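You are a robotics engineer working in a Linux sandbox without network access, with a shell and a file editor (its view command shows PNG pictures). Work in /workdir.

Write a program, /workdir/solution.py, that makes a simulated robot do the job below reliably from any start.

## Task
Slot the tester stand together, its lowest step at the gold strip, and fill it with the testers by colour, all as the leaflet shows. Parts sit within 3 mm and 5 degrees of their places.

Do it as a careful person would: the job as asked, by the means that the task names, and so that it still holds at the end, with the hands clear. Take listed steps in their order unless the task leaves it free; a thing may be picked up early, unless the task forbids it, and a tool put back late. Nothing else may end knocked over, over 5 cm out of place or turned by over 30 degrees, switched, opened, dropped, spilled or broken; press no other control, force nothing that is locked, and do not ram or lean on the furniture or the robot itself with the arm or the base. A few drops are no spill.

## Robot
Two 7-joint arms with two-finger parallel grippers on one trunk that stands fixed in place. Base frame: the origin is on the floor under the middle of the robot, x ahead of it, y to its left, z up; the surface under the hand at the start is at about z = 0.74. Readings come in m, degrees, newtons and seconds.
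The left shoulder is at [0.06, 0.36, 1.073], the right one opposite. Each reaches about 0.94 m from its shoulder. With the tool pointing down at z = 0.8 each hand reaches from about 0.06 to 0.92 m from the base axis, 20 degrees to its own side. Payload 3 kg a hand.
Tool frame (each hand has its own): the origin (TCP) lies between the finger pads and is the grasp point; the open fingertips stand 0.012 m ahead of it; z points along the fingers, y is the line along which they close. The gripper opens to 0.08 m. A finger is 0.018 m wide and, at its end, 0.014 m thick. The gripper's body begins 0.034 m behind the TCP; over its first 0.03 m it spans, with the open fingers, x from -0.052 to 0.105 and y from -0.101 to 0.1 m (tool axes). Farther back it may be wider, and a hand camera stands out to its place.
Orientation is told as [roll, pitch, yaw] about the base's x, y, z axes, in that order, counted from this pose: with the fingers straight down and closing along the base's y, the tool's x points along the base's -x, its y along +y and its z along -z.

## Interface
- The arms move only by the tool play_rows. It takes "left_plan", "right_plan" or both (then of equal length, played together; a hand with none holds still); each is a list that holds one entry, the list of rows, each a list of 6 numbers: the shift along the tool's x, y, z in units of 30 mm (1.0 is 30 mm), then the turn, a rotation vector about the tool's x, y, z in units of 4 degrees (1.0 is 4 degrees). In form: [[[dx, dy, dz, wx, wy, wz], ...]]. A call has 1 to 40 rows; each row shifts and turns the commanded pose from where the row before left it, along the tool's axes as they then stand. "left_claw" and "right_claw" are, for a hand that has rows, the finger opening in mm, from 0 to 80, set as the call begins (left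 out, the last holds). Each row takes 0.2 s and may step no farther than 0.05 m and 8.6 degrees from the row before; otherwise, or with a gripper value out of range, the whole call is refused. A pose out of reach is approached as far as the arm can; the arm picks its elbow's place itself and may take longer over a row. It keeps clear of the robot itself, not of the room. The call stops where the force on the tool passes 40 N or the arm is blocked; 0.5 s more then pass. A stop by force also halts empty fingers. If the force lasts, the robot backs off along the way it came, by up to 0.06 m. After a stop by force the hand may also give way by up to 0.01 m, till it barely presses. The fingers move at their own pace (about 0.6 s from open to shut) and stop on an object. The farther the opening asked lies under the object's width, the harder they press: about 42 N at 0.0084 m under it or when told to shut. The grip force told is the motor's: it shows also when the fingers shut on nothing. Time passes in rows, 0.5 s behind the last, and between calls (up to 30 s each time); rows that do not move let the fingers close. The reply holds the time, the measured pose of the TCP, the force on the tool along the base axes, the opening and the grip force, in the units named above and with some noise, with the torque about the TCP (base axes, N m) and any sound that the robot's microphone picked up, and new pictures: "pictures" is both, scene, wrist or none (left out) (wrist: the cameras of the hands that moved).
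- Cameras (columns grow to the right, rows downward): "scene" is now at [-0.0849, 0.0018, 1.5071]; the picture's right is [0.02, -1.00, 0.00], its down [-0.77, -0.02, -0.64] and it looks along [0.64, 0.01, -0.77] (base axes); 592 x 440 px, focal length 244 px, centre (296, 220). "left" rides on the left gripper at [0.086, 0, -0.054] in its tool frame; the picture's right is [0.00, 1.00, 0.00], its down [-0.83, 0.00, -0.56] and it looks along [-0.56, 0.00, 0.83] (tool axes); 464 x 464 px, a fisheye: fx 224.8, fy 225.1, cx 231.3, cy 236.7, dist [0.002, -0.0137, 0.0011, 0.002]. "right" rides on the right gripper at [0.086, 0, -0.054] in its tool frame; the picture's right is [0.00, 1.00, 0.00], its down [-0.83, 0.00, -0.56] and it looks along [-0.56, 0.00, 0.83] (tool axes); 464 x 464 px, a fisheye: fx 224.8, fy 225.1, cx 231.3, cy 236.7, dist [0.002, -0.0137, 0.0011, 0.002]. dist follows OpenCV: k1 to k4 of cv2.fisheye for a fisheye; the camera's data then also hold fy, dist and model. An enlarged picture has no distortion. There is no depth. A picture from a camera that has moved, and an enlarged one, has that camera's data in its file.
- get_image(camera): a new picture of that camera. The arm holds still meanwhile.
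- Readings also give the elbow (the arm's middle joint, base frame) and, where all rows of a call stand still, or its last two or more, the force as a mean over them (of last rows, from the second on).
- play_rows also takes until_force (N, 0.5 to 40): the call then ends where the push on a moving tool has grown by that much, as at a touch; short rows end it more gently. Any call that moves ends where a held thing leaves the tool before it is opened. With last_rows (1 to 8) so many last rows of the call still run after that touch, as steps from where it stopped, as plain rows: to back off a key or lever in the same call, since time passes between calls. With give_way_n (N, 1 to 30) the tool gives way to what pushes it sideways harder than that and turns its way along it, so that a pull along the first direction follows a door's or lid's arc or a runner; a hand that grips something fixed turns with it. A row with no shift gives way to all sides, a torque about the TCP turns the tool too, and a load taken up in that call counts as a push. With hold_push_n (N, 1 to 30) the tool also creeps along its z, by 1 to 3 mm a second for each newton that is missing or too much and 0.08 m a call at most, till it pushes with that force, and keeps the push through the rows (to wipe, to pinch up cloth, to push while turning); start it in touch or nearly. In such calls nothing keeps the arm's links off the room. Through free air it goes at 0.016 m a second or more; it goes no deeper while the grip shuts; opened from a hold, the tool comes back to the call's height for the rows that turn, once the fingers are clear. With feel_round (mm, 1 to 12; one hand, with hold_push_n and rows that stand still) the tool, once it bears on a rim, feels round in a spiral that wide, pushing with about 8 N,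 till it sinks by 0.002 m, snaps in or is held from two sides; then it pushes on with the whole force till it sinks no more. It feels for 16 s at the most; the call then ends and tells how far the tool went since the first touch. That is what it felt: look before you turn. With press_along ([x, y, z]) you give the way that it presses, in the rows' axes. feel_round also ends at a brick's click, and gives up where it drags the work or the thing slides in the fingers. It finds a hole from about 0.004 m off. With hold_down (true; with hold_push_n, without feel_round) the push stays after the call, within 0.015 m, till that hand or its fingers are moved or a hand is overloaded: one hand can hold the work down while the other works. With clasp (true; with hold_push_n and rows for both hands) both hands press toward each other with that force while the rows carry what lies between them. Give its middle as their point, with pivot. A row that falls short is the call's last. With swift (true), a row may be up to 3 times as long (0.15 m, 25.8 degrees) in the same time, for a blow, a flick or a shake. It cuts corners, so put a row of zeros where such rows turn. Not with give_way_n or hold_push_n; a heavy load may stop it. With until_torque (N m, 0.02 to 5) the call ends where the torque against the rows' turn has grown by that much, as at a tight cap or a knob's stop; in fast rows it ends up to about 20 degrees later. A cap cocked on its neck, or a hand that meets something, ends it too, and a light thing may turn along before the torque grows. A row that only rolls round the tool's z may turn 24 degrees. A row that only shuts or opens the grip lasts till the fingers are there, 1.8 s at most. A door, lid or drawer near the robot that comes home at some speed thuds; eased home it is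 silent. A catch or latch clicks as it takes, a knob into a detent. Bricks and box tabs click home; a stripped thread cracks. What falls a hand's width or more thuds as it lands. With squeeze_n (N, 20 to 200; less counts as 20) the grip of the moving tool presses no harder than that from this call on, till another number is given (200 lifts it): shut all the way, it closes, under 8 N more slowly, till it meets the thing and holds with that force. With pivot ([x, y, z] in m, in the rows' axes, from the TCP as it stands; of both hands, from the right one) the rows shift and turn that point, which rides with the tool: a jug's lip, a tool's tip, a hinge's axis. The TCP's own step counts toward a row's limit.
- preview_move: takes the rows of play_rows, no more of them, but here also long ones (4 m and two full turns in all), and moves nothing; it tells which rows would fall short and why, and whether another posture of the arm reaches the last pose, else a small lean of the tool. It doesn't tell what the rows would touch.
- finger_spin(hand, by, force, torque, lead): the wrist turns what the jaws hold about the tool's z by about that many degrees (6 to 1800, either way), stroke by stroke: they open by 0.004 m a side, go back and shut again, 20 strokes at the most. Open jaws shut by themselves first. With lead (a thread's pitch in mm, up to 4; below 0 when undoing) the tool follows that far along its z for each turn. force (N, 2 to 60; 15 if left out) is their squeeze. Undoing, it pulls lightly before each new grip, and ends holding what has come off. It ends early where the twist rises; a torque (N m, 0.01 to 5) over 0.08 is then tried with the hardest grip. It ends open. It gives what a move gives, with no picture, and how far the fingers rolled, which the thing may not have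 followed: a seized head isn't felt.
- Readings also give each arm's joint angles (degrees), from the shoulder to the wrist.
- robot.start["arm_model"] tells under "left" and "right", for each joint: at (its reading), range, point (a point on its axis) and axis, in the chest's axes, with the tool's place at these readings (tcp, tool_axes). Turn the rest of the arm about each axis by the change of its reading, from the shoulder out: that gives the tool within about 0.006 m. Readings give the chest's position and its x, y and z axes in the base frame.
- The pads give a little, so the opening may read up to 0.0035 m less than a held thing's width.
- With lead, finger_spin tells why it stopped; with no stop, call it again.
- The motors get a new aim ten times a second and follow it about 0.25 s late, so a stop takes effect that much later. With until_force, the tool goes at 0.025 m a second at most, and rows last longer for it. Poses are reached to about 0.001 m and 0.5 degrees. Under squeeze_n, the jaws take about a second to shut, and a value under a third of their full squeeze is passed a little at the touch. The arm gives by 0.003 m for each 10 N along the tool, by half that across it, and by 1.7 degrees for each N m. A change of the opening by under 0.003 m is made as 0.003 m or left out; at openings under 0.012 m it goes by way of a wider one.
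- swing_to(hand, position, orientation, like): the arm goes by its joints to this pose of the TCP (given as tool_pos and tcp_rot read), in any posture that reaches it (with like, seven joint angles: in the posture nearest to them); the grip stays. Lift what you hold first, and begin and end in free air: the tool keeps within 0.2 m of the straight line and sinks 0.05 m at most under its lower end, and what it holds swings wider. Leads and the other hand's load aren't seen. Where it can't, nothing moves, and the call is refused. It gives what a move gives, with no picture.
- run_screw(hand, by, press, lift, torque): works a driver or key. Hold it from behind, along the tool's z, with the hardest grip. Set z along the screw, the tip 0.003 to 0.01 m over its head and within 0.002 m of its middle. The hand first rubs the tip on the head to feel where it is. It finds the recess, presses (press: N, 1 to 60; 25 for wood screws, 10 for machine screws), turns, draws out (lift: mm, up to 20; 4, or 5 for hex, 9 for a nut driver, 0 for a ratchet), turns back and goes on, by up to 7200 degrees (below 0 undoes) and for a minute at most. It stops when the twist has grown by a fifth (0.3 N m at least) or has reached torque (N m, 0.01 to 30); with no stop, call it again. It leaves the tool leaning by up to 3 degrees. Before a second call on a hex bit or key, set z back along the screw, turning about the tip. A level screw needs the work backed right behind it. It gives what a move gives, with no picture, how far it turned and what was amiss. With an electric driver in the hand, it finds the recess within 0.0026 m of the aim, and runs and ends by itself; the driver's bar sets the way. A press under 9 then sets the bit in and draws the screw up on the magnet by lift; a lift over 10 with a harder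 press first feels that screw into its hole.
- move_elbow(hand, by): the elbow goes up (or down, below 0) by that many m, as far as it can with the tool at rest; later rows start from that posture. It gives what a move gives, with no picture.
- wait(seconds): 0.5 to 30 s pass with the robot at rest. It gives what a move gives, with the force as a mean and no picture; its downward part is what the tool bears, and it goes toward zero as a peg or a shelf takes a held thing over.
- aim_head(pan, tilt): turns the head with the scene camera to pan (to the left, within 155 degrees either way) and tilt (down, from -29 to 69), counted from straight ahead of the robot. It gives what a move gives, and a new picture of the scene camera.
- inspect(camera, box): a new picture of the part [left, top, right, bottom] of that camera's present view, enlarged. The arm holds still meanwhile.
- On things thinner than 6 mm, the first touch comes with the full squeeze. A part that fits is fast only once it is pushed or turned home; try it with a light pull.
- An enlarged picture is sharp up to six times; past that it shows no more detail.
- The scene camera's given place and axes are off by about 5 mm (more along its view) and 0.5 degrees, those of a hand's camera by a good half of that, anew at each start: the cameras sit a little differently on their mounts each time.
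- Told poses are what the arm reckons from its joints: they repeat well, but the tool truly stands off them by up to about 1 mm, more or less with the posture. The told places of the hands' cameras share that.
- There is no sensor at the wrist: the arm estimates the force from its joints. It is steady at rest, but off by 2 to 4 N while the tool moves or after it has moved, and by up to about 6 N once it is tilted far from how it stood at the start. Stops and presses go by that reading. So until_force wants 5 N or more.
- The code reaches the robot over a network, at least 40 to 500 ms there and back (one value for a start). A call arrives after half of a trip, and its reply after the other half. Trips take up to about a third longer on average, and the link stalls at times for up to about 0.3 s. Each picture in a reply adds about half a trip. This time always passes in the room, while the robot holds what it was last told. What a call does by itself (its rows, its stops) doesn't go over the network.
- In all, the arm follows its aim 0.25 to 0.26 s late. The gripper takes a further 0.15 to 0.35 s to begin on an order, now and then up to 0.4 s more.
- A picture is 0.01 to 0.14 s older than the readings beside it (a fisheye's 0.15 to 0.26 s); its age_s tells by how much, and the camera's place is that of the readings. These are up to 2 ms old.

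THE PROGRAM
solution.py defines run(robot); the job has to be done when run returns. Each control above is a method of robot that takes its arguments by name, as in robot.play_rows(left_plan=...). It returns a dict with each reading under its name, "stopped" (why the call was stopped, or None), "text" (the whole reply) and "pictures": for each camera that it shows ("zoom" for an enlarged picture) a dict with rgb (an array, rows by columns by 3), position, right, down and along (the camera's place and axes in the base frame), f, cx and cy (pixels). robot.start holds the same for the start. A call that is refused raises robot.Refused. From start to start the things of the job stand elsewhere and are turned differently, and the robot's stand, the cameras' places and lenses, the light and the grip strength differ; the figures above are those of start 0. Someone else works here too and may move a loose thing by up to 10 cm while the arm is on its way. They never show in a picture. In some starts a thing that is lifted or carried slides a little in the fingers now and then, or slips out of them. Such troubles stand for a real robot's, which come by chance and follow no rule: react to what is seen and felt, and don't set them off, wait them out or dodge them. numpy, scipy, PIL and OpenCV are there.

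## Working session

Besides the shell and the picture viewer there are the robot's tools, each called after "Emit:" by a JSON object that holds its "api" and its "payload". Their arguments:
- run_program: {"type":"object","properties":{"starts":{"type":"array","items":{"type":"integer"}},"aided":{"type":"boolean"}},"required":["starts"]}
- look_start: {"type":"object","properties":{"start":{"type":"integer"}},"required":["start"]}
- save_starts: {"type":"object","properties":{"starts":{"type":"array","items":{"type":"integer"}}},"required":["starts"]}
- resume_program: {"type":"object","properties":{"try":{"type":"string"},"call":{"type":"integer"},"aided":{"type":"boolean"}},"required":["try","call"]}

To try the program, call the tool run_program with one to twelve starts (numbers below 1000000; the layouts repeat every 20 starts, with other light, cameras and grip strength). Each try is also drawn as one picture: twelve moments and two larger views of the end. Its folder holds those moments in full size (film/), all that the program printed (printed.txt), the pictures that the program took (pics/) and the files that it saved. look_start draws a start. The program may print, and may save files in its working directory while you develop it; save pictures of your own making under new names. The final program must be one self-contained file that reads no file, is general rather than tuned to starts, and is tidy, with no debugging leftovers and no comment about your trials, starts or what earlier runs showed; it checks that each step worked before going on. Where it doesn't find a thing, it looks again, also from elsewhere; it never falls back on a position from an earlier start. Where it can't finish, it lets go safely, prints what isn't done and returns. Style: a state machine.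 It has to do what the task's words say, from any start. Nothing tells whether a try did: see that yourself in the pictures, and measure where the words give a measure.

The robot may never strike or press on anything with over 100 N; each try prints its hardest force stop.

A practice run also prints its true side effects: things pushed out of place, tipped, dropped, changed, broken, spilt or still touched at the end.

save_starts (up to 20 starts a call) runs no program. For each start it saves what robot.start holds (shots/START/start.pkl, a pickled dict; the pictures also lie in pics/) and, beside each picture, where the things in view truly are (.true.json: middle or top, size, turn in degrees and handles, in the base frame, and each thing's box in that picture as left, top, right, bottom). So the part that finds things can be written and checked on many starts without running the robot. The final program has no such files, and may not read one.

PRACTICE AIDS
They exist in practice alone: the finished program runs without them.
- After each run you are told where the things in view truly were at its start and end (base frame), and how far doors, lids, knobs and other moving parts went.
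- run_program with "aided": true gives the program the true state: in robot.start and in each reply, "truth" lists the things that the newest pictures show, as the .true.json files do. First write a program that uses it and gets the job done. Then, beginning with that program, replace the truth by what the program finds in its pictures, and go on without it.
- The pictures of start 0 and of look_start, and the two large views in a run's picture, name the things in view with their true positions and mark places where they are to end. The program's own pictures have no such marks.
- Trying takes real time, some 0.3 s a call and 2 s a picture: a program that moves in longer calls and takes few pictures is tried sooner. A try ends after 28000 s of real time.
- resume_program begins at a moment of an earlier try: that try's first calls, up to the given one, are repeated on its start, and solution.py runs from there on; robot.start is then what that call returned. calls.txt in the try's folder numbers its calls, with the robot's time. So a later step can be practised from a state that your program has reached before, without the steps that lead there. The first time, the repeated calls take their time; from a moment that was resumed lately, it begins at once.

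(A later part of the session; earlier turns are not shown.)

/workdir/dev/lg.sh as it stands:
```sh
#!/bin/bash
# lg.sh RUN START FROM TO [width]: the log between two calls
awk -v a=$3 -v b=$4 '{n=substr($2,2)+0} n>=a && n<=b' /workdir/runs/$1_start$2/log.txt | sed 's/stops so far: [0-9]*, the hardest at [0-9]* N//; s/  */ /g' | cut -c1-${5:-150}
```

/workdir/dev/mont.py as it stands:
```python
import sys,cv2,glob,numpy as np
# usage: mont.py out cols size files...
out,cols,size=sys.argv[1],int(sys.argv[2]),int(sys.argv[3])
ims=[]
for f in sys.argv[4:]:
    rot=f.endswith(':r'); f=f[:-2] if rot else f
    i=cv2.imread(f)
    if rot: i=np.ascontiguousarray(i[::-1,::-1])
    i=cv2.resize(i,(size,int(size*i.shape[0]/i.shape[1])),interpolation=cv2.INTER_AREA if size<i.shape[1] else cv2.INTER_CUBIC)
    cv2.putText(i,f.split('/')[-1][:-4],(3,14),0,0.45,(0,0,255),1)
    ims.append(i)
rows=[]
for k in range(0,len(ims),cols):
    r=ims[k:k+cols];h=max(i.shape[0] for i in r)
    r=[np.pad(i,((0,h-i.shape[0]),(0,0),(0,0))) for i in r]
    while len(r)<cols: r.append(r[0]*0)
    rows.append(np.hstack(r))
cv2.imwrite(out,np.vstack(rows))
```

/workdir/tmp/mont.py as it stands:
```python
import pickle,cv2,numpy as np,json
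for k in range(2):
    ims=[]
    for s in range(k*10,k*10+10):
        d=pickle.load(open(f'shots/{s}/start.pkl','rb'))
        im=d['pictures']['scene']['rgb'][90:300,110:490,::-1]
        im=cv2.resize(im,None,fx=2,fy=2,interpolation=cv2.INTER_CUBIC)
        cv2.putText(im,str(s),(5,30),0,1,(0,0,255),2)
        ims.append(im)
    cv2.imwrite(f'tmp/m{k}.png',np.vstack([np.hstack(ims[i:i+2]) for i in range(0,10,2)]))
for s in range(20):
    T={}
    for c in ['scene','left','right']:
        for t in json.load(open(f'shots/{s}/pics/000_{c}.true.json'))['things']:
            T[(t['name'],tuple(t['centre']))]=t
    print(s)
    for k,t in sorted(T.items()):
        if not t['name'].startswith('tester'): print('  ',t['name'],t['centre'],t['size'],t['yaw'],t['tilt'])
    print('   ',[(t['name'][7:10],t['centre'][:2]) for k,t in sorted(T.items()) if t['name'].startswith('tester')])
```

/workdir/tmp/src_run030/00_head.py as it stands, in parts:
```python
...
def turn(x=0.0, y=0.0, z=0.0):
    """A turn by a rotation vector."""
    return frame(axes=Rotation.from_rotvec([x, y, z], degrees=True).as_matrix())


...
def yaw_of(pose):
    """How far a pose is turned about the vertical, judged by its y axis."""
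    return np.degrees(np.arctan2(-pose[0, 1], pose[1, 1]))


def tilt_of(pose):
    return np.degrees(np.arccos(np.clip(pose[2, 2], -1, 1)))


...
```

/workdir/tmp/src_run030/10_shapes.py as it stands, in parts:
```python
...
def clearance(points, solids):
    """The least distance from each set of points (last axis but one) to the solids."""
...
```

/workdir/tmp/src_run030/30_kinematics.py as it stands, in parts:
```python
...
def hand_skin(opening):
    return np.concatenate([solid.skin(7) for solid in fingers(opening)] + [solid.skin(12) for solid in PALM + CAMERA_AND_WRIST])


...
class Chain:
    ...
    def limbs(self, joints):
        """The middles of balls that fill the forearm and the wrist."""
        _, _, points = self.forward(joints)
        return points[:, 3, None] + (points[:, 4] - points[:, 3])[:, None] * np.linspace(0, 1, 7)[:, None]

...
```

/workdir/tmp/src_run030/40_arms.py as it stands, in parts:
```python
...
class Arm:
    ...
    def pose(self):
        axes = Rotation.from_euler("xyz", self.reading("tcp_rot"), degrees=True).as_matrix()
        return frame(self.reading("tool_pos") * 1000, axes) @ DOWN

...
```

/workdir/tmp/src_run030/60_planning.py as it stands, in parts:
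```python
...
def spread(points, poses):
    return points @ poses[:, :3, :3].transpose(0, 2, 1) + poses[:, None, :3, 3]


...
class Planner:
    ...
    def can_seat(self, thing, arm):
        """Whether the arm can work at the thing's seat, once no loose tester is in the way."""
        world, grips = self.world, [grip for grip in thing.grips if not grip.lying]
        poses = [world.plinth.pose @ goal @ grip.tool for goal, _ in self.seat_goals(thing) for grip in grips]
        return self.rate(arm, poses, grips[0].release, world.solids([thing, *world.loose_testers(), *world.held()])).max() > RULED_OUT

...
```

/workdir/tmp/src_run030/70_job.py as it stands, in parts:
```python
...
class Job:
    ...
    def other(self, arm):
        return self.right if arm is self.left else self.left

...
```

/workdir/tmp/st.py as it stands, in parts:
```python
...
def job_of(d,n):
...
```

```bash
cd /workdir && cat src/10_shapes.py; cat tmp/st.py tmp/pic.py
```

```text
# ---------------------------------------------------------------------------------------------------
# Shapes: edges for the cameras, solids for hiding and for keeping clear
# ---------------------------------------------------------------------------------------------------

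@dataclass
class Solid:
    """A box, its upright edges rounded by radius (a cylinder where it has no width of its own)."""
    pose: np.ndarray
    half: np.ndarray
    radius: float = 0.0

    def moved(self, pose):
        return Solid(pose @ self.pose, self.half, self.radius)

    @property
    def extent(self):
        return self.half + (self.radius, self.radius, 0)

    def distance(self, points):
        excess = np.abs((points - self.pose[:3, 3]) @ self.pose[:3, :3]) - self.half
        x, y, z = excess[..., 0], excess[..., 1], excess[..., 2]
        side = np.hypot(np.maximum(x, 0), np.maximum(y, 0)) + np.minimum(np.maximum(x, y), 0) - self.radius
        return np.hypot(np.maximum(side, 0), np.maximum(z, 0)) + np.minimum(np.maximum(side, z), 0)

    def hides(self, eye, points, grow=0.0):
        """Which of the points lie behind this solid as seen from eye."""
        start = (eye - self.pose[:3, 3]) @ self.pose[:3, :3]
        ray = (points - eye) @ self.pose[:3, :3]
        ray = np.where(np.abs(ray) < 1e-9, 1e-9, ray)
        near, far = (-self.extent - grow - start) / ray, (self.extent + grow - start) / ray
        enter, leave = np.minimum(near, far).max(-1), np.maximum(near, far).min(-1)
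        return (enter < leave) & (enter < 1) & (leave > 0)

    def skin(self, step):
        """Points all over the surface."""
        points = grid(*[np.linspace(-e, e, int(np.ceil(2 * e / step)) + 1) for e in self.extent])
        points = points[(np.abs(points) > self.extent - 1e-6).any(1)]
        if self.radius:
            points[:, :2] *= np.minimum(1, self.radius / np.maximum(np.hypot(*points[:, :2].T), 1e-6))[:, None]
        return apply(self.pose, points)


def box(x0, x1, y0, y1, z0, z1):
    low, high = np.array([x0, y0, z0], float), np.array([x1, y1, z1], float)
    return Solid(frame((low + high) / 2), np.abs(high - low) / 2)


def cylinder(radius, z0, z1):
    return Solid(shift(z=(z0 + z1) / 2), np.array([0, 0, abs(z1 - z0) / 2]), radius)


def moved(solids, pose):
    return [solid.moved(pose) for solid in solids]


def clearance(points, solids):
    """The least distance from each set of points (last axis but one) to the solids."""
    least = np.full(points.shape[:-2], 200.0)
    low, high = points.reshape(-1, 3).min(0), points.reshape(-1, 3).max(0)
    for solid in solids:
        reach = np.abs(solid.pose[:3, :3]) @ solid.extent + 60
        if (solid.pose[:3, 3] > low - reach).all() and (solid.pose[:3, 3] < high + reach).all():
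            least = np.minimum(least, solid.distance(points).min(-1))
    return least


class Shape:
    """A flat-faced part. Each edge sample is a point, a tangent and the normals of its two faces."""

    def __init__(self, solids=()):
        self.solids = list(solids)
        self.samples = np.zeros((0, 4, 3))

    def line(self, a, b, face, other_face, step=4.0, least=1):
        a, b = np.array(a, float), np.array(b, float)
        count = max(least, int(np.linalg.norm(b - a) / step))
        shares = (np.arange(count) + 1) / (count + 1) if least > 1 else (np.arange(count) + 0.5) / count
        rows = [(a + share * (b - a), unit(b - a), face, other_face) for share in shares]
        self.samples = np.concatenate([self.samples, np.array(rows, float)])

    def prism(self, outline, low, high, upright=False):
        """An anticlockwise outline in x, y drawn out along z, or (upright) one in x, z drawn out along y."""
        order = [0, 2, 1] if upright else [0, 1, 2]
        outline = np.array(outline, float)
        sides = np.roll(outline, -1, 0) - outline
        normals = np.c_[unit(sides[:, ::-1] * (1, -1)), np.zeros(len(sides))][:, order]
        axis = np.eye(3)[2][order]
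        for i, (corner, side) in enumerate(zip(outline, sides)):
            ends = [np.r_[corner, level][order] for level in (low, high)]
            self.line(*ends, normals[i - 1], normals[i], step=3.0, least=4)
            if np.hypot(*side) > 4:
                for end, face in zip(ends, (-axis, axis)):
                    self.line(end, end + np.r_[side, 0][order], normals[i], face)
        return self

    def rim(self, outline, z, up=1):
        """The outline of an opening or an inlay in a level face."""
        for a, b in zip(outline, np.roll(outline, -1, 0)):
            self.line((*a, z), (*b, z), (0, 0, up), (0, 0, up), step=3.0)
        return self

    def add(self, other, pose):
        samples = other.samples @ pose[:3, :3].T
        samples[:, 0] += pose[:3, 3]
        self.samples = np.concatenate([self.samples, samples])
        self.solids += moved(other.solids, pose)
        return self

    def edges(self, eye):
        """Points and tangents of the edges that show from eye."""
        points, tangents = self.samples[:, 0], self.samples[:, 1]
        facing = np.einsum("nk,nfk->nf", unit(eye - points), self.samples[:, 2:])
        grazing = (facing.min(1) > 0) & (facing.min(1) < 0.06)
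        seen = (facing.max(1) > 0.01) & ~grazing
        for solid in self.solids:
            seen &= ~solid.hides(eye, points + 0.3 * self.samples[:, 2:].sum(1), grow=-0.1)
        return points[seen], tangents[seen]

    @cached_property
    def skin(self):
        return np.concatenate([solid.skin(10) for solid in self.solids])


class Turned(Shape):
    """A round part, by its outline of (radius, z) from the foot up; its colour changes at the heights in bands."""

    def __init__(self, outline, bands, solids):
        super().__init__(solids)
        self.outline, self.bands = np.array(outline, float), bands
        self.radius, self.height = self.outline.max(0)

    def edges(self, eye):
        corners, sides = self.outline[:-1], np.diff(self.outline, axis=0)
        bearing, span = np.arctan2(eye[1], eye[0]), np.hypot(*eye[:2])
        slant = sides[:, 1] * corners[:, 0] + sides[:, 0] * (eye[2] - corners[:, 1])
        limbs = np.arccos(np.clip(slant / np.maximum(sides[:, 1] * span, 1e-6), -1, 1))  # how far round each side shows
        samples = [(0, 0, 0, 0, 0, 0)]  # radius, z and angle, and the tangent outward, upward and round
        for index, (corner, side, limb) in enumerate(zip(corners, sides, limbs)):
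            count = int(np.hypot(*side) / 2.5 + 0.3) * (0.2 < limb < np.pi - 0.2)
            samples += [(*(corner + side * (k + 0.5) / count), way * limb, *unit(side), 0) for k in range(count) for way in (-1, 1)]
            first, last = sorted((limbs[index - 1], limb))
            first = 0.0 if corner[1] in self.bands else first
            count = int((last - first) * corner[0] / 1.5 + 0.5)
            samples += [(*corner, way * (first + (last - first) * (k + 0.5) / count), 0, 0, 1) for k in range(count) for way in (-1, 1)]
        radius, z, angle, outward, upward, around = np.array(samples[1:]).T
        cos, sin = np.cos(bearing + angle), np.sin(bearing + angle)
        points = np.c_[radius * cos, radius * sin, z]
        tangents = np.c_[outward * cos - around * sin, outward * sin + around * cos, upward]
        rays = points[:, None] + unit(eye - points)[:, None] * np.arange(1, 90, 1.5)[:, None]
        inside = np.interp(rays[..., 2], self.outline[:, 1], self.outline[:, 0]) - np.hypot(rays[..., 0], rays[..., 1])
        seen = inside.max(1) < 0.2
        return points[seen], tangents[seen]


CHAMFER = 1.5
CHEEK_X = 108.3  # how far each cheek stands from the stand's middle
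STEPS = ((-73, 20), (-15, 52), (43, 84))  # middle and height of the cheek's steps


def tab(middle, width, foot, height):
    """The outline of a chamfered tab, from right to left."""
    right, left, top, ease = middle + width / 2, middle - width / 2, foot + height, CHAMFER
    return [(right, foot), (right, top - ease), (right - ease, top), (left + ease, top), (left, top - ease), (left, foot)]


def notch(middle, width, mouth, depth):
    """The outline of a notch with a chamfered mouth, from right to left; it opens upward if depth > 0."""
    right, left, ease = middle + width / 2, middle - width / 2, np.sign(depth) * CHAMFER
    return [(right + CHAMFER, mouth), (right, mouth - ease), (right, mouth - depth),
            (left, mouth - depth), (left, mouth - ease), (left - CHAMFER, mouth)]


def make_cheek():
    """x runs from the low front to the post at the back; z = 0 is the shoulder above the tenon."""
    outline = [(-102, 0), (-80, 0), (-80, -12.5), (-78.5, -14), (78.5, -14), (80, -12.5), (80, 0), (102, 0), (102, 135)]
    outline += notch(87, 7, 135, 22) + [(72, 135)]
    solids = [box(-80, 80, -4.5, 4.5, -14, 0), box(72, 102, -4.5, 4.5, 0, 135)]
    for middle, height in STEPS[::-1]:
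        outline += [(middle + 29, height)] + (notch(5, 7, height, 20) if height == 52 else [])
        outline += tab(middle, 20, height, 12) + [(middle - 29, height)]
        solids += [box(middle - 29, middle + 29, -4.5, 4.5, 0, height),
                   box(middle - 10, middle + 10, -4.5, 4.5, height, height + 11)]
    return Shape(solids).prism(outline, -4.5, 4.5, upright=True)


def make_board(height, notch_depth):
    """The brace or the sign, standing on its notched edge."""
    outline = [(-125, 0)] + notch(-CHEEK_X, 10, 0, -notch_depth)[::-1] + notch(CHEEK_X, 10, 0, -notch_depth)[::-1]
    outline += [(125, 0), (125, height), (-125, height)]
    return Shape([box(-125, 125, -3, 3, 0, height)]).prism(outline, -3, 3, upright=True)


def make_shelf(pockets, radius):
    shape = Shape([box(-125, 125, -27, 27, 0, 12)]).prism(rectangle(-125, 125, -27, 27), 0, 12)
    for x in (-CHEEK_X, CHEEK_X):
        hole = rectangle(x - 5, x + 5, -10.5, 10.5)
        shape.rim(hole, 12).rim(hole, 0, up=-1)
    for x in pockets:
        shape.rim(circle(radius, 32, (x, 0)), 12)
    return shape


def make_plinth():
    """z = 0 is the top; the gold strip runs along the front, at -y."""
    shape = Shape([box(-135, 135, -112, 112, -26, 0)]).prism(rectangle(-135, 135, -112, 112), -26, 0)
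    for x in (-CHEEK_X, CHEEK_X):
        shape.rim(rectangle(x - 5, x + 5, -75.5, 85.5), 0)
    shape.rim(rectangle(-90, 90, -110, -100), 0)
    x, y, z = shape.samples[:, 0].T
    shape.samples = shape.samples[(y > -111) | (abs(x) > 94) | (z < -1)]  # the strip outshines the edge beside it
    return shape


BOTTLE_POCKETS, POT_POCKETS = (-75, -25, 25, 75), (-64.1, 0, 64.1)
PLINTH, CHEEK, BRACE, SIGN = make_plinth(), make_cheek(), make_board(40, 20), make_board(110, 14)
BOTTLE_SHELF, POT_SHELF = make_shelf(BOTTLE_POCKETS, 14.85), make_shelf(POT_POCKETS, 21)
BOTTLE = [(0, 0), (13.1, 0), (13.8, 0.7), (13.8, 51.5), (9.5, 57), (9.5, 58)]
SPRAY = Turned(BOTTLE + [(9.5, 69.2), (9.6, 87), (8.6, 88), (0, 88)], (58, 69.2), [cylinder(14, 0, 55), cylinder(9.5, 55, 88)])
DROPPER = Turned(BOTTLE + [(9.5, 70), (5.1, 70), (5.1, 77), (5.8, 84), (5.2, 88.3), (2.5, 89.2), (0, 89.2)], (58, 70),
                 [cylinder(14, 0, 55), cylinder(9.5, 55, 70), cylinder(6, 70, 89)])
POT = Turned([(0, 0), (18.7, 0), (20.2, 1.5), (20.2, 40), (19.2, 41), (0, 41)], (), [cylinder(20, 0, 41)])
RACK = Shape([box(-135, 135, -95, 95, -20, 0)]).prism(rectangle(-135, 135, -95, 95), -20, 0)
RACK_SLOTS = ((CHEEK, shift(y=75)), (CHEEK, shift(y=25)), (BRACE, shift(0, -25, -14)), (SIGN, shift(0, -75, -14)))

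LEAFLET_FACE = turn(y=30)
LEAFLET = Shape([box(0, 195, -212, 212, 0, 4)])
LEAFLET.add(Shape([box(0, 4, -212, 212, 0, 304)]).prism(rectangle(0, 4, -212, 212), 0, 304), LEAFLET_FACE)
# load a Job from a job_###.pkl (offline)
exec(open('/workdir/dev/dbg.py').read())
np.set_printoptions(precision=1,suppress=True,linewidth=200)
class R:
    class Refused(Exception): pass
def set_arm(a,pose,gap=None):
    j=a.chain.solve([pose])[0][0]; ang=Rotation.from_matrix((pose@inverse(DOWN))[:3,:3]).as_euler('xyz',degrees=True)
    a.link.reply=dict(a.link.reply,**{a.side+'_tool_pos':pose[:3,3]/1000,a.side+'_tcp_rot':ang,a.side+'_joint angles':j}); a.aim=pose
    if gap is not None: a.link.reply[a.side+'_finger_gap']=gap/1000
def job_of(d,n):
    st=pickle.load(open(f'/workdir/runs/{d}/job_{n:03d}.pkl','rb')); s=int(d.split('start')[1])%20
    r=R(); r.start=pickle.load(open(f'/workdir/shots/{s}/start.pkl','rb')); r.start.update(st['start']); J=Job(r)
    nm=lambda p:getattr(p,'name',getattr(p,'side',None)); P={nm(x):x for x in J.world.things+J.arms}; P[None]=None
    for k,(l,p,f) in st['things'].items(): P[k].local,P[k].parent,P[k].grasped,P[k].grip=l,P[p],l,(P[k].grips or [None])[0]
    for a,c,m in zip(J.arms,st['corr'],st['aim']): a.camera_correction=c; set_arm(a,m)
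    J.scene_correction,J.world.table,J.workplace=st['scene'],st['table'].reshape(-1,2),st['workplace']
    return J,P
exec(open('/workdir/dev/dbg.py').read())
import os,re
_idx={}
def own_view(d,n,side):
    S=pickle.load(open(f'{d}/st_{n:03d}.pkl','rb')); tool=S['tools'][side][0]
    if (d,side) not in _idx:
        fs=sorted(f for f in glob.glob(f'{d}/pics/*_{side}.json') if not os.path.basename(f).startswith('000'))
        ns=[int(l.split()[-1]) for l in open(d+'/log.txt') if 'LOOK '+side in l]
        _idx[d,side]=dict(zip(ns,fs[len(fs)-len(ns):]))
    f=_idx[d,side][n]; p=load(f[:-5]+'.png')
    assert np.linalg.norm(np.array(p['position'])*1000-apply(tool,[86,0,-54]))<2
    return View(p,S['corr'][side],moved(fingers(S['tools'][side][1])+PALM,tool)),S
def world_of(S):
    W=World(); T={t.name:t for t in W.things}
    for k,p,q in S['things']: T[k].local=p
    for k,p,q in S['things']:
        if q in('plinth','rack') and p is not None: T[k].set(p,T[q])
    return W,T
```

```bash
cd /workdir && dev/lg.sh 030 145 360 435 170 | grep -v "fit group\|LOOK" | head -130
```

```text
699.2 #360 swing l 0 [ 589.5 402. 1057.4] [ -1.6 1.5 -27.6] F [ 0.7 -0.8 -2.5] gap 26.9 
702.4 #361 swing l 0 [ 360.1 599.7 1130.3] [ 0. -28.2 -72. ] F [-1.5 -1.2 -2.1] gap 26.9 
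705.5 #362 swing r 0 [ 418.3 -169. 859.7] [ 0.1 -20.1 165.1] F [-0.7 0.1 -0.8] gap 26.9 
707.3 #363 play_ r 3 {'right_claw': 52.5} [ 418.4 -169.4 859.8] [ 0. -20.1 165.1] F [-0.6 0.1 -1.1] gap 52.9 
707.3 #363 fit POT pr 5.0 d [-0.6 0.1 -0. 0. -0. 0. ] q 0.69 114 1.0
707.3 #363 fit POT pr 5.0 d [-0.6 0.1 -0. -0. -0. 0. ] q 0.88 99 0.9
709.1 #364 play_ r 4 [ 417.5 -169.8 807.3] [ 0. -20.2 165.1] F [-1.1 0.7 -1.3] gap 52.9 
711.4 #365 play_ r 1 {'until_force': 10} [ 417.7 -169.9 771.3] [ 0. -20.1 165.1] F [ 1.2 -1.9 0.5] gap 52.9 
713.2 #366 play_ r 1 {'right_claw': 0.0} [ 417.8 -170. 771.4] [ 0. -20.1 165.1] F [ 1.3 -1.7 0.4] gap 39.2 
714.6 #367 play_ r 3 [ 417.3 -169.6 795.8] [ 0. -20.1 165.1] F [-0.5 -0.5 -1.7] gap 39.2 
714.6 #367 STATE put white pot right turn 165 grip [0] seating True
716.5 #368 play_ r 4 [ 418. -170.3 967.8] [ 0. -20. 164.9] F [ 0.4 0.2 -0.4] gap 0.0 STOP the held thing left the tool 
716.5 #368 STATE recover
716.5 #368 STATE failed white pot
716.5 #368 STATE choose
716.5 #368 STATE search
716.5 #368 STATE look_for 
719.6 #369 swing r 0 [ 359.5 -600.2 1130.5] [ -0.3 -28. 72.1] F [-2.2 0.8 -0.2] gap 0.0 
720.9 #372 find white pot True [ 432.6 -156.9 740. 0. ] 
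720.9 #372 STATE choose
720.9 #372 STATE take white pot left turn 345 grip [0] seating True
726.2 #373 swing l 0 [ 581.3 341.2 1028.9] [ -0.6 2. -35.9] F [-0.4 0.2 -2.4] gap 26.9 
729.4 #374 swing l 0 [ 432.4 -157.5 925.4] [ 0.1 -19.9 -14.9] F [-0.6 -0.4 0.2] gap 26.9 
730.9 #375 play_ l 4 {'left_claw': 52.5} [ 432.4 -157.2 859.9] [ 0.1 -19.9 -15. ] F [ 0.2 0.3 -1.6] gap 52.9 
730.9 #375 fit POT pr 5.0 d [ 2.3 1.5 -0. -0. -0. 0. ] q 1.00 112 1.0
730.9 #375 fit POT pr 5.0 d [ 0.5 2.2 -0. 0. -0. 0. ] q 0.86 114 1.0
732.8 #376 play_ l 4 [ 435.6 -156. 807.6] [ 0. -19.9 -14.9] F [-0.2 -1.3 -1.1] gap 52.9 
735.0 #377 play_ l 1 {'until_force': 10} [ 434.8 -155.6 771.1] [ 0.1 -19.9 -15. ] F [-0.7 0.2 -0.3] gap 52.9 
736.9 #378 play_ l 1 {'left_claw': 0.0} [ 434.8 -155.5 771.2] [ 0.1 -19.9 -15. ] F [-0.7 0.2 -0.3] gap 39.2 
738.3 #379 play_ l 3 [ 435.3 -154.9 795.6] [ 0.1 -19.8 -15. ] F [-0.1 -0.7 -2.2] gap 39.2 
738.3 #379 STATE put white pot left turn 345 grip [0] seating True
740.1 #380 play_ l 4 [ 435.5 -155.7 949.5] [ 0.1 -19.7 -15. ] F [-0.4 1.1 -1.9] gap 39.2 
741.9 #381 swing l 0 [537.1 81.4 949.9] [ 0. -19.9 -7. ] F [-0.9 -0.5 -1.7] gap 39.2 
743.1 #382 play_ l 2 [537.2 81.3 949.6] [ 0. -19.9 -7. ] F [-1.4 -0.4 -1.7] gap 39.2 
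743.1 #382 fit POT pr 1.2 d [ 0.3 0.7 -1. 0.3 -0.1 -0.1] q 0.95 103 0.9
745.2 #383 play_ l 4 [537.9 79.3 861.6] [ 0.5 -19.9 -7.2] F [-1.3 -0.1 -2.3] gap 39.2 
746.8 #384 play_ l 1 {'until_force': 9} [537.5 80.7 842.6] [ 0.5 -19.9 -7.2] F [-0.4 -0.2 -2.4] gap 39.2 
747.9 #385 play_ l 2 [537.3 80.3 842.4] [ 0.5 -19.8 -7.2] F [-0.1 0.1 -2.6] gap 39.2 
747.9 #385 fit POT pr 1.2 d [-0.2 0.8 -0.5 0. -0. -0. ] q 0.86 102 0.9
749.6 #386 play_ l 2 [537.6 80.4 834.7] [ 0. -19.9 -7. ] F [-0.7 -1.3 -2.6] gap 39.2 
751.3 #387 play_ l 1 {'until_force': 9} [537.7 80.4 821.3] [ 0. -19.9 -7. ] F [-0.8 -1.8 -1.3] gap 39.2 STOP the force on the tool changed by as much as was asked 
751.3 #387 SLIDE white pot l True end-home [ 0.3 -0.1 0.5] miss 0.5 fails 1
752.7 #388 play_ l 1 {'left_claw': 47.5} [537.6 80.5 821.2] [ 0. -19.9 -7. ] F [-0.7 -1.7 -1.4] gap 47.2 
752.7 #388 STATE check
754.4 #389 play_ l 5 [537.3 80.1 876.5] [ 0. -19.9 -7. ] F [-1.7 -0.7 -1.9] gap 47.2 
754.4 #389 fit POT pr 1.5 d [ 0. 0. 0.2 -0.1 -0.1 0. ] q 1.00 72 0.6
754.4 #389 SEATED white pot q 1.00 h 0.2
754.4 #389 STATE choose
754.4 #389 STATE take yellow pot left turn 240 grip [0] seating True
756.4 #390 play_ l 1 [537.7 80.8 898.7] [ 0. -19.8 -7. ] F [-1.4 -0.2 -2.8] gap 47.2 
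762.0 #391 swing l 0 [472.6 386.6 860.3] [ -0.1 -19.8 -119.9] F [-0.2 -0.4 -1.9] gap 47.2 
763.7 #392 play_ l 3 {'left_claw': 52.5} [472.6 386.6 860.4] [ -0.1 -19.8 -119.8] F [-0.3 -0.4 -1.8] gap 52.2 
763.7 #392 fit POT pr 5.0 d [-0.8 -0.1 -0. -0. 0. 0. ] q 0.83 114 1.0
765.7 #393 play_ l 4 [471.7 386.6 807.3] [ -0.1 -19.8 -119.9] F [-2.2 -1. -0.1] gap 52.2 
767.9 #394 play_ l 1 {'until_force': 10} [471.7 386.9 770.8] [ -0.1 -19.8 -119.8] F [-1.3 -0.3 0.2] gap 52.2 
769.7 #395 play_ l 1 {'left_claw': 0.0} [471.6 387.1 770.8] [ -0.1 -19.8 -119.8] F [-1.2 -0.2 0.2] gap 39.4 
771.0 #396 play_ l 3 [471.3 386.5 796. ] [ -0.1 -19.8 -119.8] F [-1. -1.2 -2. ] gap 39.4 
771.0 #396 STATE put yellow pot left turn 240 grip [0] seating True
772.9 #397 play_ l 4 [471.4 386.9 974.7] [ -0.2 -19.8 -119.8] F [-1.9 0.1 -2.1] gap 39.4 
778.7 #398 swing l 0 [529.9 17.1 974.8] [ 0.2 -19.8 4.7] F [-0.5 0.4 -3.3] gap 39.4 
779.9 #399 play_ l 2 [530. 17.2 974.7] [ 0.2 -19.8 4.7] F [-0.2 0.4 -3.3] gap 39.4 
779.9 #399 fit POT pr 1.2 d [-0.3 1. -0.6 -0. -0.2 0. ] q 0.91 100 0.9
782.2 #400 play_ l 5 [528.9 16.7 861.8] [ -0.2 -19.7 5.4] F [-0.5 0.6 -2.1] gap 39.4 
783.8 #401 play_ l 1 {'until_force': 9} [529.3 16.7 841.9] [ -0.2 -19.6 5.4] F [-1.4 0. -1.5] gap 39.4 
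784.9 #402 play_ l 2 [529.3 16.7 842. ] [ -0.2 -19.6 5.4] F [-1.1 0. -1.7] gap 39.4 
784.9 #402 fit POT pr 1.2 d [-0.3 0.5 -0.2 -0. -0.1 0. ] q 0.94 102 0.9
786.6 #403 play_ l 2 [530.4 16.7 834.6] [ -0.2 -19.6 5.4] F [-0.8 0.4 -1.9] gap 39.4 
788.3 #404 play_ l 1 {'until_force': 9} [529.6 15.9 820.9] [ -0.1 -19.7 5.4] F [ 1.4 0.7 -2.4] gap 39.4 STOP the force on the tool changed by as much as was asked 
788.3 #404 SLIDE yellow pot l True end-home [-0.3 -0.9 0.4] miss 0.4 fails 0
789.7 #405 play_ l 1 {'left_claw': 47.5} [529.6 17.2 820.9] [ -0.1 -19.7 4.9] F [ 1.2 -0.1 -2. ] gap 47.3 
789.7 #405 STATE check
791.5 #406 play_ l 5 [530.1 17. 876. ] [ -0.1 -19.7 4.9] F [ 0.1 0.3 -2.1] gap 47.3 
791.5 #406 fit POT pr 1.5 d [-0.1 0.3 0.3 -0. -0.1 -0. ] q 1.00 72 0.6
791.5 #406 SEATED yellow pot q 1.00 h 0.3
791.5 #406 STATE choose
791.5 #406 STATE take green pot right turn 165 grip [0] seating True
793.7 #407 play_ l 2 [530. 16.4 949.7] [ -0.2 -19.6 4.9] F [ 1. -0.1 -2.5] gap 47.3 
797.0 #408 swing l 0 [ 547.1 422. 1033. ] [ 0.3 3. -25.4] F [ 0.6 -1.3 -1.6] gap 47.3 
800.2 #409 swing l 0 [ 360.4 600.1 1129.7] [ 0.1 -27.8 -71.9] F [-2.1 0.4 -0.5] gap 47.3 
802.7 #410 swing r 0 [ 429.7 -332.2 860. ] [ 0.3 -20.1 164.8] F [-0.2 0. 0.3] gap 0.0 
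804.7 #411 play_ r 3 {'right_claw': 52.5} [ 429.8 -332.6 860.2] [ 0.2 -20.1 164.7] F [0. 0. 0.2] gap 52.6 
804.7 #411 fit POT pr 5.0 d [ 0.1 -1.1 -0. -0. 0. 0. ] q 0.82 114 1.0
806.5 #412 play_ r 4 [ 429.5 -334.3 807. ] [ 0.2 -20.1 164.7] F [-0.5 0.3 0.3] gap 52.6 
808.8 #413 play_ r 1 {'until_force': 10} [ 429.4 -334.2 771.2] [ 0.2 -20. 164.7] F [-0.4 -1.5 1. ] gap 52.6 
810.6 #414 play_ r 1 {'right_claw': 0.0} [ 429.3 -334.3 771. ] [ 0.3 -20. 164.7] F [-0.5 -1.6 0.7] gap 39.4 
812.0 #415 play_ r 3 [ 428.9 -334.1 795.8] [ 0.3 -20.1 164.7] F [ 0. -0.7 -2.4] gap 39.4 
812.0 #415 STATE put green pot right turn 165 grip [0] seating True
813.8 #416 play_ r 3 [ 428.5 -333.6 924.9] [ -0.3 -19.9 164.9] F [1.3 0. 0. ] gap 29.4 STOP the held thing left the tool heard: thud
813.8 #416 STATE recover
813.8 #416 STATE failed green pot
813.8 #416 STATE choose
813.8 #416 STATE put green pot right turn 0 grip [0] seating True
820.1 #417 swing r 0 [523.6 -46.1 925.4] [ 0. -19.9 5.3] F [-2.1 0.1 -0.8] gap 0.0 
821.3 #418 play_ r 2 [523.5 -46.3 925.2] [ 0. -19.9 5.3] F [-2.1 0. -0.9] gap 0.0 
821.3 #418 HOLD False green pot
821.3 #418 STATE failed green pot
821.3 #418 STATE choose
821.3 #418 STATE search
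821.3 #418 STATE look_for 
824.8 #419 swing r 0 [ 540. -439.2 1017.4] [-2. 1.9 29.6] F [-0.1 1.2 0.8] gap 0.0 
828.0 #420 swing r 0 [ 359.8 -600.4 1130.1] [ 0.1 -28. 71.7] F [-0.7 0.6 -0.1] gap 0.0 
829.2 #423 find green pot True [ 435.5 -275.3 740. 0. ] 
829.2 #423 STATE choose
829.2 #423 STATE take green pot left turn 330 grip [0] seating True
834.1 #424 swing l 0 [ 631.2 301.3 1057.4] [ -2.8 -2.5 -45.6] F [-0.5 -1.2 -1.5] gap 47.3 
837.1 #425 swing l 0 [ 434.9 -275.9 949.3] [ 0. -20.1 -29.9] F [-1.6 1.1 -0.5] gap 47.3 
838.7 #426 play_ l 4 {'left_claw': 52.5} [ 435.7 -275.5 859.6] [ 0. -20.1 -29.9] F [-1.7 1. -0.3] gap 52.3 
838.7 #426 fit POT pr 5.0 d [ 8.2 1.5 0. -0. 0. -0. ] q 0.49 114 1.0
838.7 #426 fit POT pr 5 d [ 2. 3.5 0. -0. 0. -0. ] q 0.49 114 1.0
838.7 #426 fit POT pr 5 d [13.1 -6.7 0. 0. 0. -0. ] q 0.13 114 1.0
838.7 #426 fit POT pr 5 d [-5.6 -7.5 -0. 0. -0. -8.6] q 0.89 108 1.0
838.7 #426 fit POT pr 5 d [ 2.4 -0.2 0. 0. 0. 0.7] q 0.23 114 1.0
838.7 #426 fit POT pr 5 d [-11.7 -7.4 0. 0. 0. 2.8] q 0.24 114 1.0
838.7 #426 find green pot True [ 452.1 -255.1 760.2 -104.6] LYING near
838.7 #426 STATE failed green pot
838.7 #426 STATE choose
838.7 #426 STATE set_aside green pot
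838.7 #426 STATE choose
838.7 #426 STATE set_aside green pot
838.7 #426 STATE choose
838.7 #426 STATE set_aside green pot
838.7 #426 STATE choose
838.7 #426 STATE set_aside green pot
838.7 #426 STATE choose
838.7 #426 STATE set_aside green pot
838.7 #426 STATE choose
838.7 #426 STATE set_aside green pot
838.7 #426 STATE choose
838.7 #426 STATE set_aside green pot
838.7 #426 STATE choose
```

```bash
cd /workdir && dev/lg.sh 030 155 345 396 170 | grep -v "fit group\|LOOK" | head -60; cat dev/log.py
```

```text
691.8 #345 swing r 0 [ 419.9 -180.2 1074.8] [ 0.2 -20.1 103. ] F [-0.8 0.2 0. ] gap 18.0 
693.9 #346 swing r 0 [ 579.5 -90.6 1074.9] [ -0.2 -19.9 102.8] F [ 0.2 -0.2 -2.9] gap 18.0 
695.1 #347 play_ r 2 [ 579.4 -90.7 1074.7] [ -0.2 -19.9 102.8] F [ 0.1 -0.2 -2.9] gap 18.0 
695.1 #347 fit DROPPER pr 1.2 d [ 0.9 -0.2 -1.6 -0.3 0.1 0.1] q 0.63 153 0.9
695.1 #347 fit DROPPER pr 5 d [-0.9 -0.2 -7.4 -0.3 -0.2 0.1] q 0.64 154 0.9
695.1 #347 fit DROPPER pr 5 d [-0.7 0.9 1.7 -0. 0.5 0. ] q 0.38 180 1.0
695.1 #347 fit DROPPER pr 10 d [-0.9 -0.2 -7.5 -0.3 -0.2 0.1] q 0.64 153 0.9
697.8 #348 play_ r 6 [579.9 -88.1 933.4] [ -0.2 -19.9 103.8] F [-1. -0.4 -1.3] gap 18.0 
699.5 #349 play_ r 1 {'until_force': 9} [579.9 -87.9 913.8] [ -0.2 -19.9 103.8] F [-1.6 0.9 -0.1] gap 18.0 
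700.7 #350 play_ r 2 [579.9 -87.9 913.6] [ -0.2 -19.9 103.8] F [-1.7 0.9 -0.2] gap 18.0 
700.7 #350 fit DROPPER pr 1.2 d [ 0.5 -0.1 -0.5 -0.8 0.1 0.3] q 0.69 152 0.9
700.7 #350 fit DROPPER pr 5 d [-1.5 -0.1 -6.1 -0.9 0.1 0.3] q 0.70 152 0.9
700.7 #350 fit DROPPER pr 5 d [ 0.2 0.2 -7.4 -0.1 1.6 0.1] q 0.46 173 1.0
700.7 #350 fit DROPPER pr 10 d [-0.8 -0.1 -6.7 -0.9 -0.4 0.3] q 0.70 153 0.9
702.7 #351 play_ r 2 [580.1 -88. 906.8] [ -0.7 -19.7 104. ] F [-0.1 -0.3 -2.4] gap 18.0 
704.5 #352 play_ r 1 {'until_force': 9} [579.8 -88.9 892.1] [ -0.8 -20.2 104. ] F [ 0.8 -0.1 1.6] gap 18.0 STOP the force on the tool changed by as much as was asked 
704.5 #352 SLIDE blue dropper r True end-home [-0.3 -0.4 -0.5] miss -0.5 fails 0
706.0 #353 play_ r 1 {'right_claw': 26.5} [579.8 -88.9 892.1] [ -0.8 -20.2 104. ] F [ 0.8 -0.3 1.4] gap 25.9 
706.0 #353 STATE check
707.8 #354 play_ r 5 [579.7 -88.7 946.9] [ -0.8 -20.2 104. ] F [0.7 1.2 0.4] gap 25.9 
707.8 #354 fit DROPPER pr 1.5 d [-1. -0.3 1.3 0.2 -1. -0. ] q 0.75 154 0.8
707.8 #354 fit DROPPER pr 3 d [-0.4 -0.3 -1.6 0.2 -2.7 0. ] q 0.77 154 0.8
707.8 #354 SEATED blue dropper q 0.75 h 1.3
707.8 #354 STATE choose
707.8 #354 STATE set_aside white pot
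707.8 #354 STATE choose
707.8 #354 STATE set_aside white pot
707.8 #354 STATE choose
707.8 #354 STATE set_aside white pot
707.8 #354 STATE choose
707.8 #354 STATE set_aside white pot
707.8 #354 STATE choose
707.8 #354 STATE set_aside white pot
707.8 #354 STATE choose
707.8 #354 STATE set_aside white pot
707.8 #354 STATE choose
707.8 #354 STATE set_aside white pot
707.8 #354 STATE choose
707.8 #354 STATE set_aside white pot
707.8 #354 STATE choose
707.8 #354 STATE set_aside white pot
707.8 #354 STATE choose
707.8 #354 STATE set_aside white pot
707.8 #354 STATE choose
707.8 #354 STATE set_aside white pot
707.8 #354 STATE choose
707.8 #354 STATE set_aside white pot
707.8 #354 STATE choose
707.8 #354 STATE take yellow pot right turn 75 grip [0] seating True
720.1 #355 play_ r 2 [ 579.4 -88.6 1024.8] [ -0.8 -20.1 103.9] F [-1.3 0.9 -0.4] gap 25.9 
723.5 #356 swing r 0 [ 343. 420.8 1000.2] [ 0. -20.1 75. ] F [0.2 2.2 0. ] gap 25.9 
726.4 #357 play_ r 6 {'right_claw': 52.5} [343.5 419.8 859.7] [ 0.2 -20. 74.8] F [0. 0.9 0.1] gap 52.2 
726.4 #357 fit POT pr 5.0 d [ 2.3 -0.8 -0. 0. 0. 0. ] q 0.96 114 1.0
728.4 #358 play_ r 4 [345.9 419.7 807.7] [ 0.2 -20.1 74.8] F [0.1 2.8 1.1] gap 52.2 
730.8 #359 play_ r 1 {'until_force': 10} [346.2 419.7 771.3] [ 0.2 -20. 74.8] F [-0.9 0.6 -0.5] gap 52.2 
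732.8 #360 play_ r 1 {'right_claw': 0.0} [346.2 419.8 771.3] [ 0.2 -20.1 74.8] F [-1.3 0.8 -0.5] gap 39.2 
734.2 #361 play_ r 3 [346.5 419.2 795.4] [ 0.2 -20. 74.8] F [-0.5 0.5 -1.5] gap 39.2 
734.2 #361 STATE put yellow pot right turn 75 grip [0] seating True
736.5 #362 play_ r 6 [ 346.7 419.5 1050.2] [ 0.2 -20. 74.8] F [-0.9 0.6 0.1] gap 39.2 
740.2 #363 swing r 0 [ 506.1 -148.4 1049.5] [ 0.1 -20.2 91.7] F [ 0.2 0.1 -1.7] gap 39.2 


# ===================== DEV LOGGING (not part of the final program) =====================
import time as _time, pickle as _pickle, traceback as _tb
_log=open('log.txt','w'); _J=[None]; _n=[0]; _fits=[]; _calls=[0]
np.set_printoptions(precision=1,suppress=True,linewidth=200)
def L(*a):
    t=_J[0].link.reply['time_s'] if _J[0] else 0
    print('%5.1f #%d'%(t,_calls[0]),*a,file=_log,flush=True)
def _six(p): return np.r_[p[:3,3],yaw_of(p)]
_NAMES={id(v):k for k,v in list(globals().items()) if isinstance(v,Shape)}
_fit_pose=fit_pose
def fit_pose(shape,views,pose,prior,blockers=(),pivot=np.eye(4),jumps=2):
    f=_fit_pose(shape,views,pose,prior,blockers,pivot,jumps)
    if hasattr(views[0],'tag'):
      L('      fit',_NAMES.get(id(shape),'group%d'%len(shape.solids)),'pr',prior[0],'d',change_of(inverse(pose@pivot)@f.pose@pivot),'q %.2f'%f.quality,f.count,'%.1f'%f.shown)
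      for v in views:
        if not hasattr(v,'ov'): v.ov=cv2.resize((v.rgb[...,::-1]*255).astype(np.uint8),None,fx=2,fy=2,interpolation=cv2.INTER_CUBIC)
        P,_=shape.edges(apply(inverse(f.pose),v.eye)); P=apply(f.pose,P); ok=np.ones(len(P),bool)
        for s in list(blockers)+v.hand: ok&=~s.hides(v.eye,P+unit(v.eye-P),-0.2)
        for u in (v.pixels(P[ok])+0.5)*2-0.5:
            if 0<=u[0]<v.ov.shape[1]-1 and 0<=u[1]<v.ov.shape[0]-1: v.ov[int(u[1]+.5),int(u[0]+.5)]=(0,255,0) if f.quality>0.5 else (0,0,255)
        _dirty[v.tag]=v
    return f
_dirty={}
def _flush():
    for k,v in _dirty.items(): cv2.imwrite('ov_%03d.jpg'%k,v.ov,[1,88])
    _dirty.clear()
_look=Arm.look
def look(self,*a,**k):
    v=_look(self,*a,**k); v.tag=_calls[0]; L('   LOOK',self.side,v.tag); _snap(v); return v
Arm.look=look
def _snap(v):
    J=_J[0]; W=J.world
    st={'things':[(t.name,None if t.local is None else t.pose,getattr(t.parent,'name',getattr(t.parent,'side',None))) for t in W.things],
        'corr':{a.side:a.camera_correction for a in J.arms},'scene':J.scene_correction,'tools':{a.side:(a.pose,a.gap,a.joints) for a in J.arms},
        'truth':J.link.reply.get('truth')}
    _pickle.dump(st,open('st_%03d.pkl'%_calls[0],'wb'))
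_call=Link.call
def call(self,control,**a):
    _flush(); _calls[0]+=1
    try: r=_call(self,control,**a)
    except Exception as e: L('   REFUSED',control,e); raise
    side=a.get('hand') or ('left' if 'left_plan' in a else 'right')
    if control!='aim_head':
        opt={k:v for k,v in a.items() if k in('until_force','hold_push_n','feel_round','left_claw','right_claw')}
        extra=[l for l in r['text'].split('\n') if not l.startswith(('time_s','left_','right_','chest','head pan','stopped in')) and l.strip() and 'joints allow' not in l]
        L('   ',control[:5],side[0],len(a.get(side+'_plan',[[]])[0]),opt or '',np.array(r[side+'_tool_pos'])*1000,np.array(r[side+'_tcp_rot']),'F',np.array(r[side+'_contact_force']),'gap %.1f'%(r[side+'_finger_gap']*1000),('STOP '+r['stopped'].split('; the commanded')[0].split('): ')[-1][:90]) if r['stopped'] else '',' | '.join(extra)[:200])
    return r
Link.call=call
_close=Link.close_up
def close_up(self,camera,*a):
    _calls[0]+=1; v=_close(self,camera,*a)
    if len(a)>2: v.tag=_calls[0]; L('   SIDE',camera,v.tag,'f %.0f'%v.focal[0])
    return v
Link.close_up=close_up
_find=World.find
def find(self,thing,views,near=None):
    r=_find(self,thing,views,near)
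    if thing.looks is not None: L('   find',thing.name,r,_six(thing.pose) if r else '','LYING' if r and thing.is_lying else '','near' if near is not None else '')
    return r
World.find=find
_slide=Job.slide_in
def slide_in(self,plan,goal):
    home=goal@inverse(plan.thing.local); _miss[0]=-1
    r=_slide(self,plan,goal); L('   SLIDE',plan.thing.name,plan.arm.side[0],r<=HOME_WITHIN,'end-home',plan.arm.pose[:3,3]-home[:3,3],'miss %.1f'%_miss[0],'fails',plan.thing.failures); return r
_miss=[0]; _tmiss=Thing.height_over
def miss(self,a,b): _miss[0]=_tmiss(self,a,b); return _miss[0]
Thing.height_over=miss
_seated=World.measure_seated
def measure_seated(self,thing,views):
    r=_seated(self,thing,views); L('   SEATED',thing.name,'q %.2f'%r.quality,'h %.1f'%_tmiss(thing,r.pose,thing.pose)); return r
World.measure_seated=measure_seated
_hold=World.measure_hold
def measure_hold(self,thing,view,*a):
    g=thing.grasped; r=_hold(self,thing,view,*a)
    if thing.local is not None and thing.grasped is not g: L('   SLID',thing.name,change_of(thing.grasped@inverse(g)))
    if not r: L('   HOLD False',thing.name)
    return r
World.measure_hold=measure_hold
Job.slide_in=slide_in
def _pname(p): return getattr(p,'name',getattr(p,'side',None))
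def _save(J):
    st={'things':{t.name:(t.local,_pname(t.parent),t.failures) for t in J.world.things},'corr':[a.camera_correction for a in J.arms],
        'aim':[a.aim for a in J.arms],'scene':J.scene_correction,'table':J.world.table,'workplace':J.workplace,'calls':_calls[0],
        'start':{k:J.link.robot.start[k] for k in('arm_model','chest position','chest axes')}}
    _pickle.dump(st,open('job_%03d.pkl'%_calls[0],'wb'))
def _restore(robot,st):
    robot.start.update(st['start']); robot.start['pictures']=robot.aim_head(pan=0,tilt=50)['pictures']; st['table']=st['table'].reshape(-1,2); J=Job(robot); P={_pname(x):x for x in J.world.things+J.arms}; P[None]=None
    for n,(l,p,f) in st['things'].items(): P[n].local,P[n].parent,P[n].grasped,P[n].grip=l,P[p],l,(P[n].grips or [None])[0]
    for a,c,m in zip(J.arms,st['corr'],st['aim']): a.camera_correction,a.aim=c,m
    J.scene_correction,J.world.table,J.workplace=st['scene'],st['table'],st['workplace']; _calls[0]=st['calls']
    J.survey=J.choose; J.surveyed=True
    return J
def _wrap(name):
    f=getattr(Job,name)
    def g(self,*a,**k):
        p=self.plan; t=_time.process_time()
        L('STATE',name,*((p.thing.name,p.arm.side,'turn',p.turn,'grip',[i for i,x in enumerate(p.thing.grips) if x is p.grip],'seating',p.seating) if p and name in('take','put') else [getattr(x,'name','') for x in a[:1]]))
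        if name=='choose': _save(self)
        r=f(self,*a,**k); _flush()
        if name=='survey': L('workplace',None if self.workplace is None else _six(self.workplace))
        return r
    setattr(Job,name,g)
_fc=fit_camera
def fit_camera(*a):
    c,f=_fc(*a); L('   camera',change_of(c),_six(f.pose),'q %.2f'%f.quality); return c,f
for _s in ('recover','set_aside','look_for','report','survey','choose','take','put','check','hand_over','finish','failed','search','draw_plinth','review','relocate','lost','lay_down'):
    if hasattr(Job,_s): _wrap(_s)
def run(robot):
    _J[0]=_restore(robot,_pickle.loads(RESUME)) if 'RESUME' in globals() else Job(robot)
    if 'dev_setup' in globals(): dev_setup(_J[0])
    try: _J[0].run()
    except BaseException: L(_tb.format_exc()); raise
    finally: _flush()
```

```bash
cd /workdir && cat > tmp/t1.py <<'EOF'
exec(open('/workdir/tmp/st.py').read())
for d,n,name in (('030_start155',354,'white pot'),('030_start145',426,'green pot')):
    J,P=job_of(d,n); W=J.world; pl=J.planner; t=P[name]
    print(d,name,t.pose[:3,3],yaw_of(t.pose),tilt_of(t.pose))
    for x in W.things:
        if x.local is not None and x.parent is None: print('   ',x.name,x.pose[:3,3],round(yaw_of(x.pose),1))
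    solids=W.solids([t])
    for arm in J.arms:
        print(arm.side,'can_seat',pl.can_seat(t,arm))
        for gi,g in enumerate(t.grips):
            if g.lying!=t.is_lying: continue
            picks=np.array([t.pose@turn(z=y)@g.tool for y in t.turns])
            room,j=pl.room(arm,picks)
            skins=spread(hand_skin(g.opening),picks)
            gaps=clearance(skins,solids); lg=clearance(arm.chain.limbs(j),solids+[J.other(arm).chain.upper_arm])-68
            ug=clearance(skins,[J.other(arm).chain.upper_arm])
            low=skins[...,2].min(1)-740
            ok=[(t.turns[i],round(room[i]),round(gaps[i]),round(lg[i]),round(ug[i]),round(low[i],1)) for i in range(len(picks)) if room[i]>-20 and low[i]>-8]
            print('  grip',gi,ok)
EOF
python3 tmp/t1.py
```

```text
030_start155 white pot [679.6 308.1 760.2] -120.44441241991619 90.00000000186837
    plinth [504.5 -80.3 766. ] 1.7
    rack [ 483.4 -353.4  760. ] -17.3
    leaflet [661.3 344.5 740. ] 1.7
    white pot [679.6 308.1 760.2] -120.4
    yellow pot [343.7 420.5 740. ] 0.0
    green pot [308.8 -31.7 740. ] 0.0
left can_seat True
  grip 6 [(0, 55, -2, 111, 200, np.float64(7.6)), (15, 53, -2, 129, 200, np.float64(-1.3)), (345, 52, -2, 85, 200, np.float64(-1.3))]
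  grip 7 [(0, 56, -2, 131, 200, np.float64(8.3)), (15, 51, -2, 132, 200, np.float64(-1.9)), (345, 55, -2, 111, 200, np.float64(-1.9))]
  grip 8 [(0, 59, -2, 116, 200, np.float64(11.2)), (15, 42, -2, 132, 200, np.float64(0.9)), (345, 54, -2, 80, 200, np.float64(0.9))]
  grip 9 [(0, 53, -2, 117, 200, np.float64(11.2)), (15, 42, -2, 132, 200, np.float64(0.9)), (345, 47, -2, 80, 200, np.float64(0.9))]
right can_seat True
  grip 6 [(0, 8, -2, -68, 200, np.float64(7.6)), (15, 12, -2, -59, 200, np.float64(-1.3)), (345, 2, -2, -71, 200, np.float64(-1.3))]
  grip 7 [(0, 13, -2, -58, 200, np.float64(8.3)), (15, 17, -2, -59, 200, np.float64(-1.9)), (345, 2, -2, -64, 200, np.float64(-1.9))]
  grip 8 []
  grip 9 []
030_start145 green pot [ 452.1 -255.1  760.2] -104.61661570151925 89.99999999406049
    plinth [597.    8.4 766. ] -96.9
    rack [ 620.2 -282.2  760. ] 2.5
    leaflet [760.9 365.3 740. ] 3.2
    green pot [ 452.1 -255.1  760.2] -104.6
left can_seat True
  grip 6 []
  grip 7 []
  grip 8 [(0, 40, -4, 132, 158, np.float64(11.2)), (15, 44, 1, 129, 145, np.float64(0.9)), (345, 22, -4, 132, 187, np.float64(0.9))]
  grip 9 [(0, -2, -4, 112, 158, np.float64(11.2)), (15, 6, 1, 130, 145, np.float64(0.9)), (345, -3, -4, 132, 187, np.float64(0.9))]
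right can_seat True
  grip 6 [(0, 18, -1, 132, 200, np.float64(7.6)), (15, 14, 0, 132, 200, np.float64(-1.3)), (345, 22, -9, 132, 200, np.float64(-1.3))]
  grip 7 [(0, 17, 0, 132, 200, np.float64(8.3)), (15, 14, 1, 132, 200, np.float64(-1.9)), (345, 22, -10, 132, 200, np.float64(-1.9))]
  grip 8 [(0, 3, -4, 132, 200, np.float64(11.2)), (15, 2, 1, 132, 200, np.float64(0.9)), (345, 11, -4, 132, 200, np.float64(0.9))]
  grip 9 [(0, 17, -4, 132, 200, np.float64(11.2)), (15, 11, 1, 132, 200, np.float64(0.9)), (345, 27, -4, 132, 200, np.float64(0.9))]
```

```bash
cd /workdir && ls runs/030_start155/film runs/030_start145/film; python3 dev/mont.py tmp/m.png 2 700 runs/030_start145/ov_426.jpg $(ls runs/030_start155/film/* | tail -1)
```

```text
runs/030_start145/film:
00_0s.png
01_37s.png
02_88s.png
03_125s.png
04_195s.png
05_253s.png
06_372s.png
07_461s.png
08_574s.png
09_670s.png
10_803s.png
11_862s.png

runs/030_start155/film:
00_0s.png
01_35s.png
02_80s.png
03_108s.png
04_144s.png
05_197s.png
06_294s.png
07_409s.png
08_525s.png
09_617s.png
10_724s.png
11_803s.png
```

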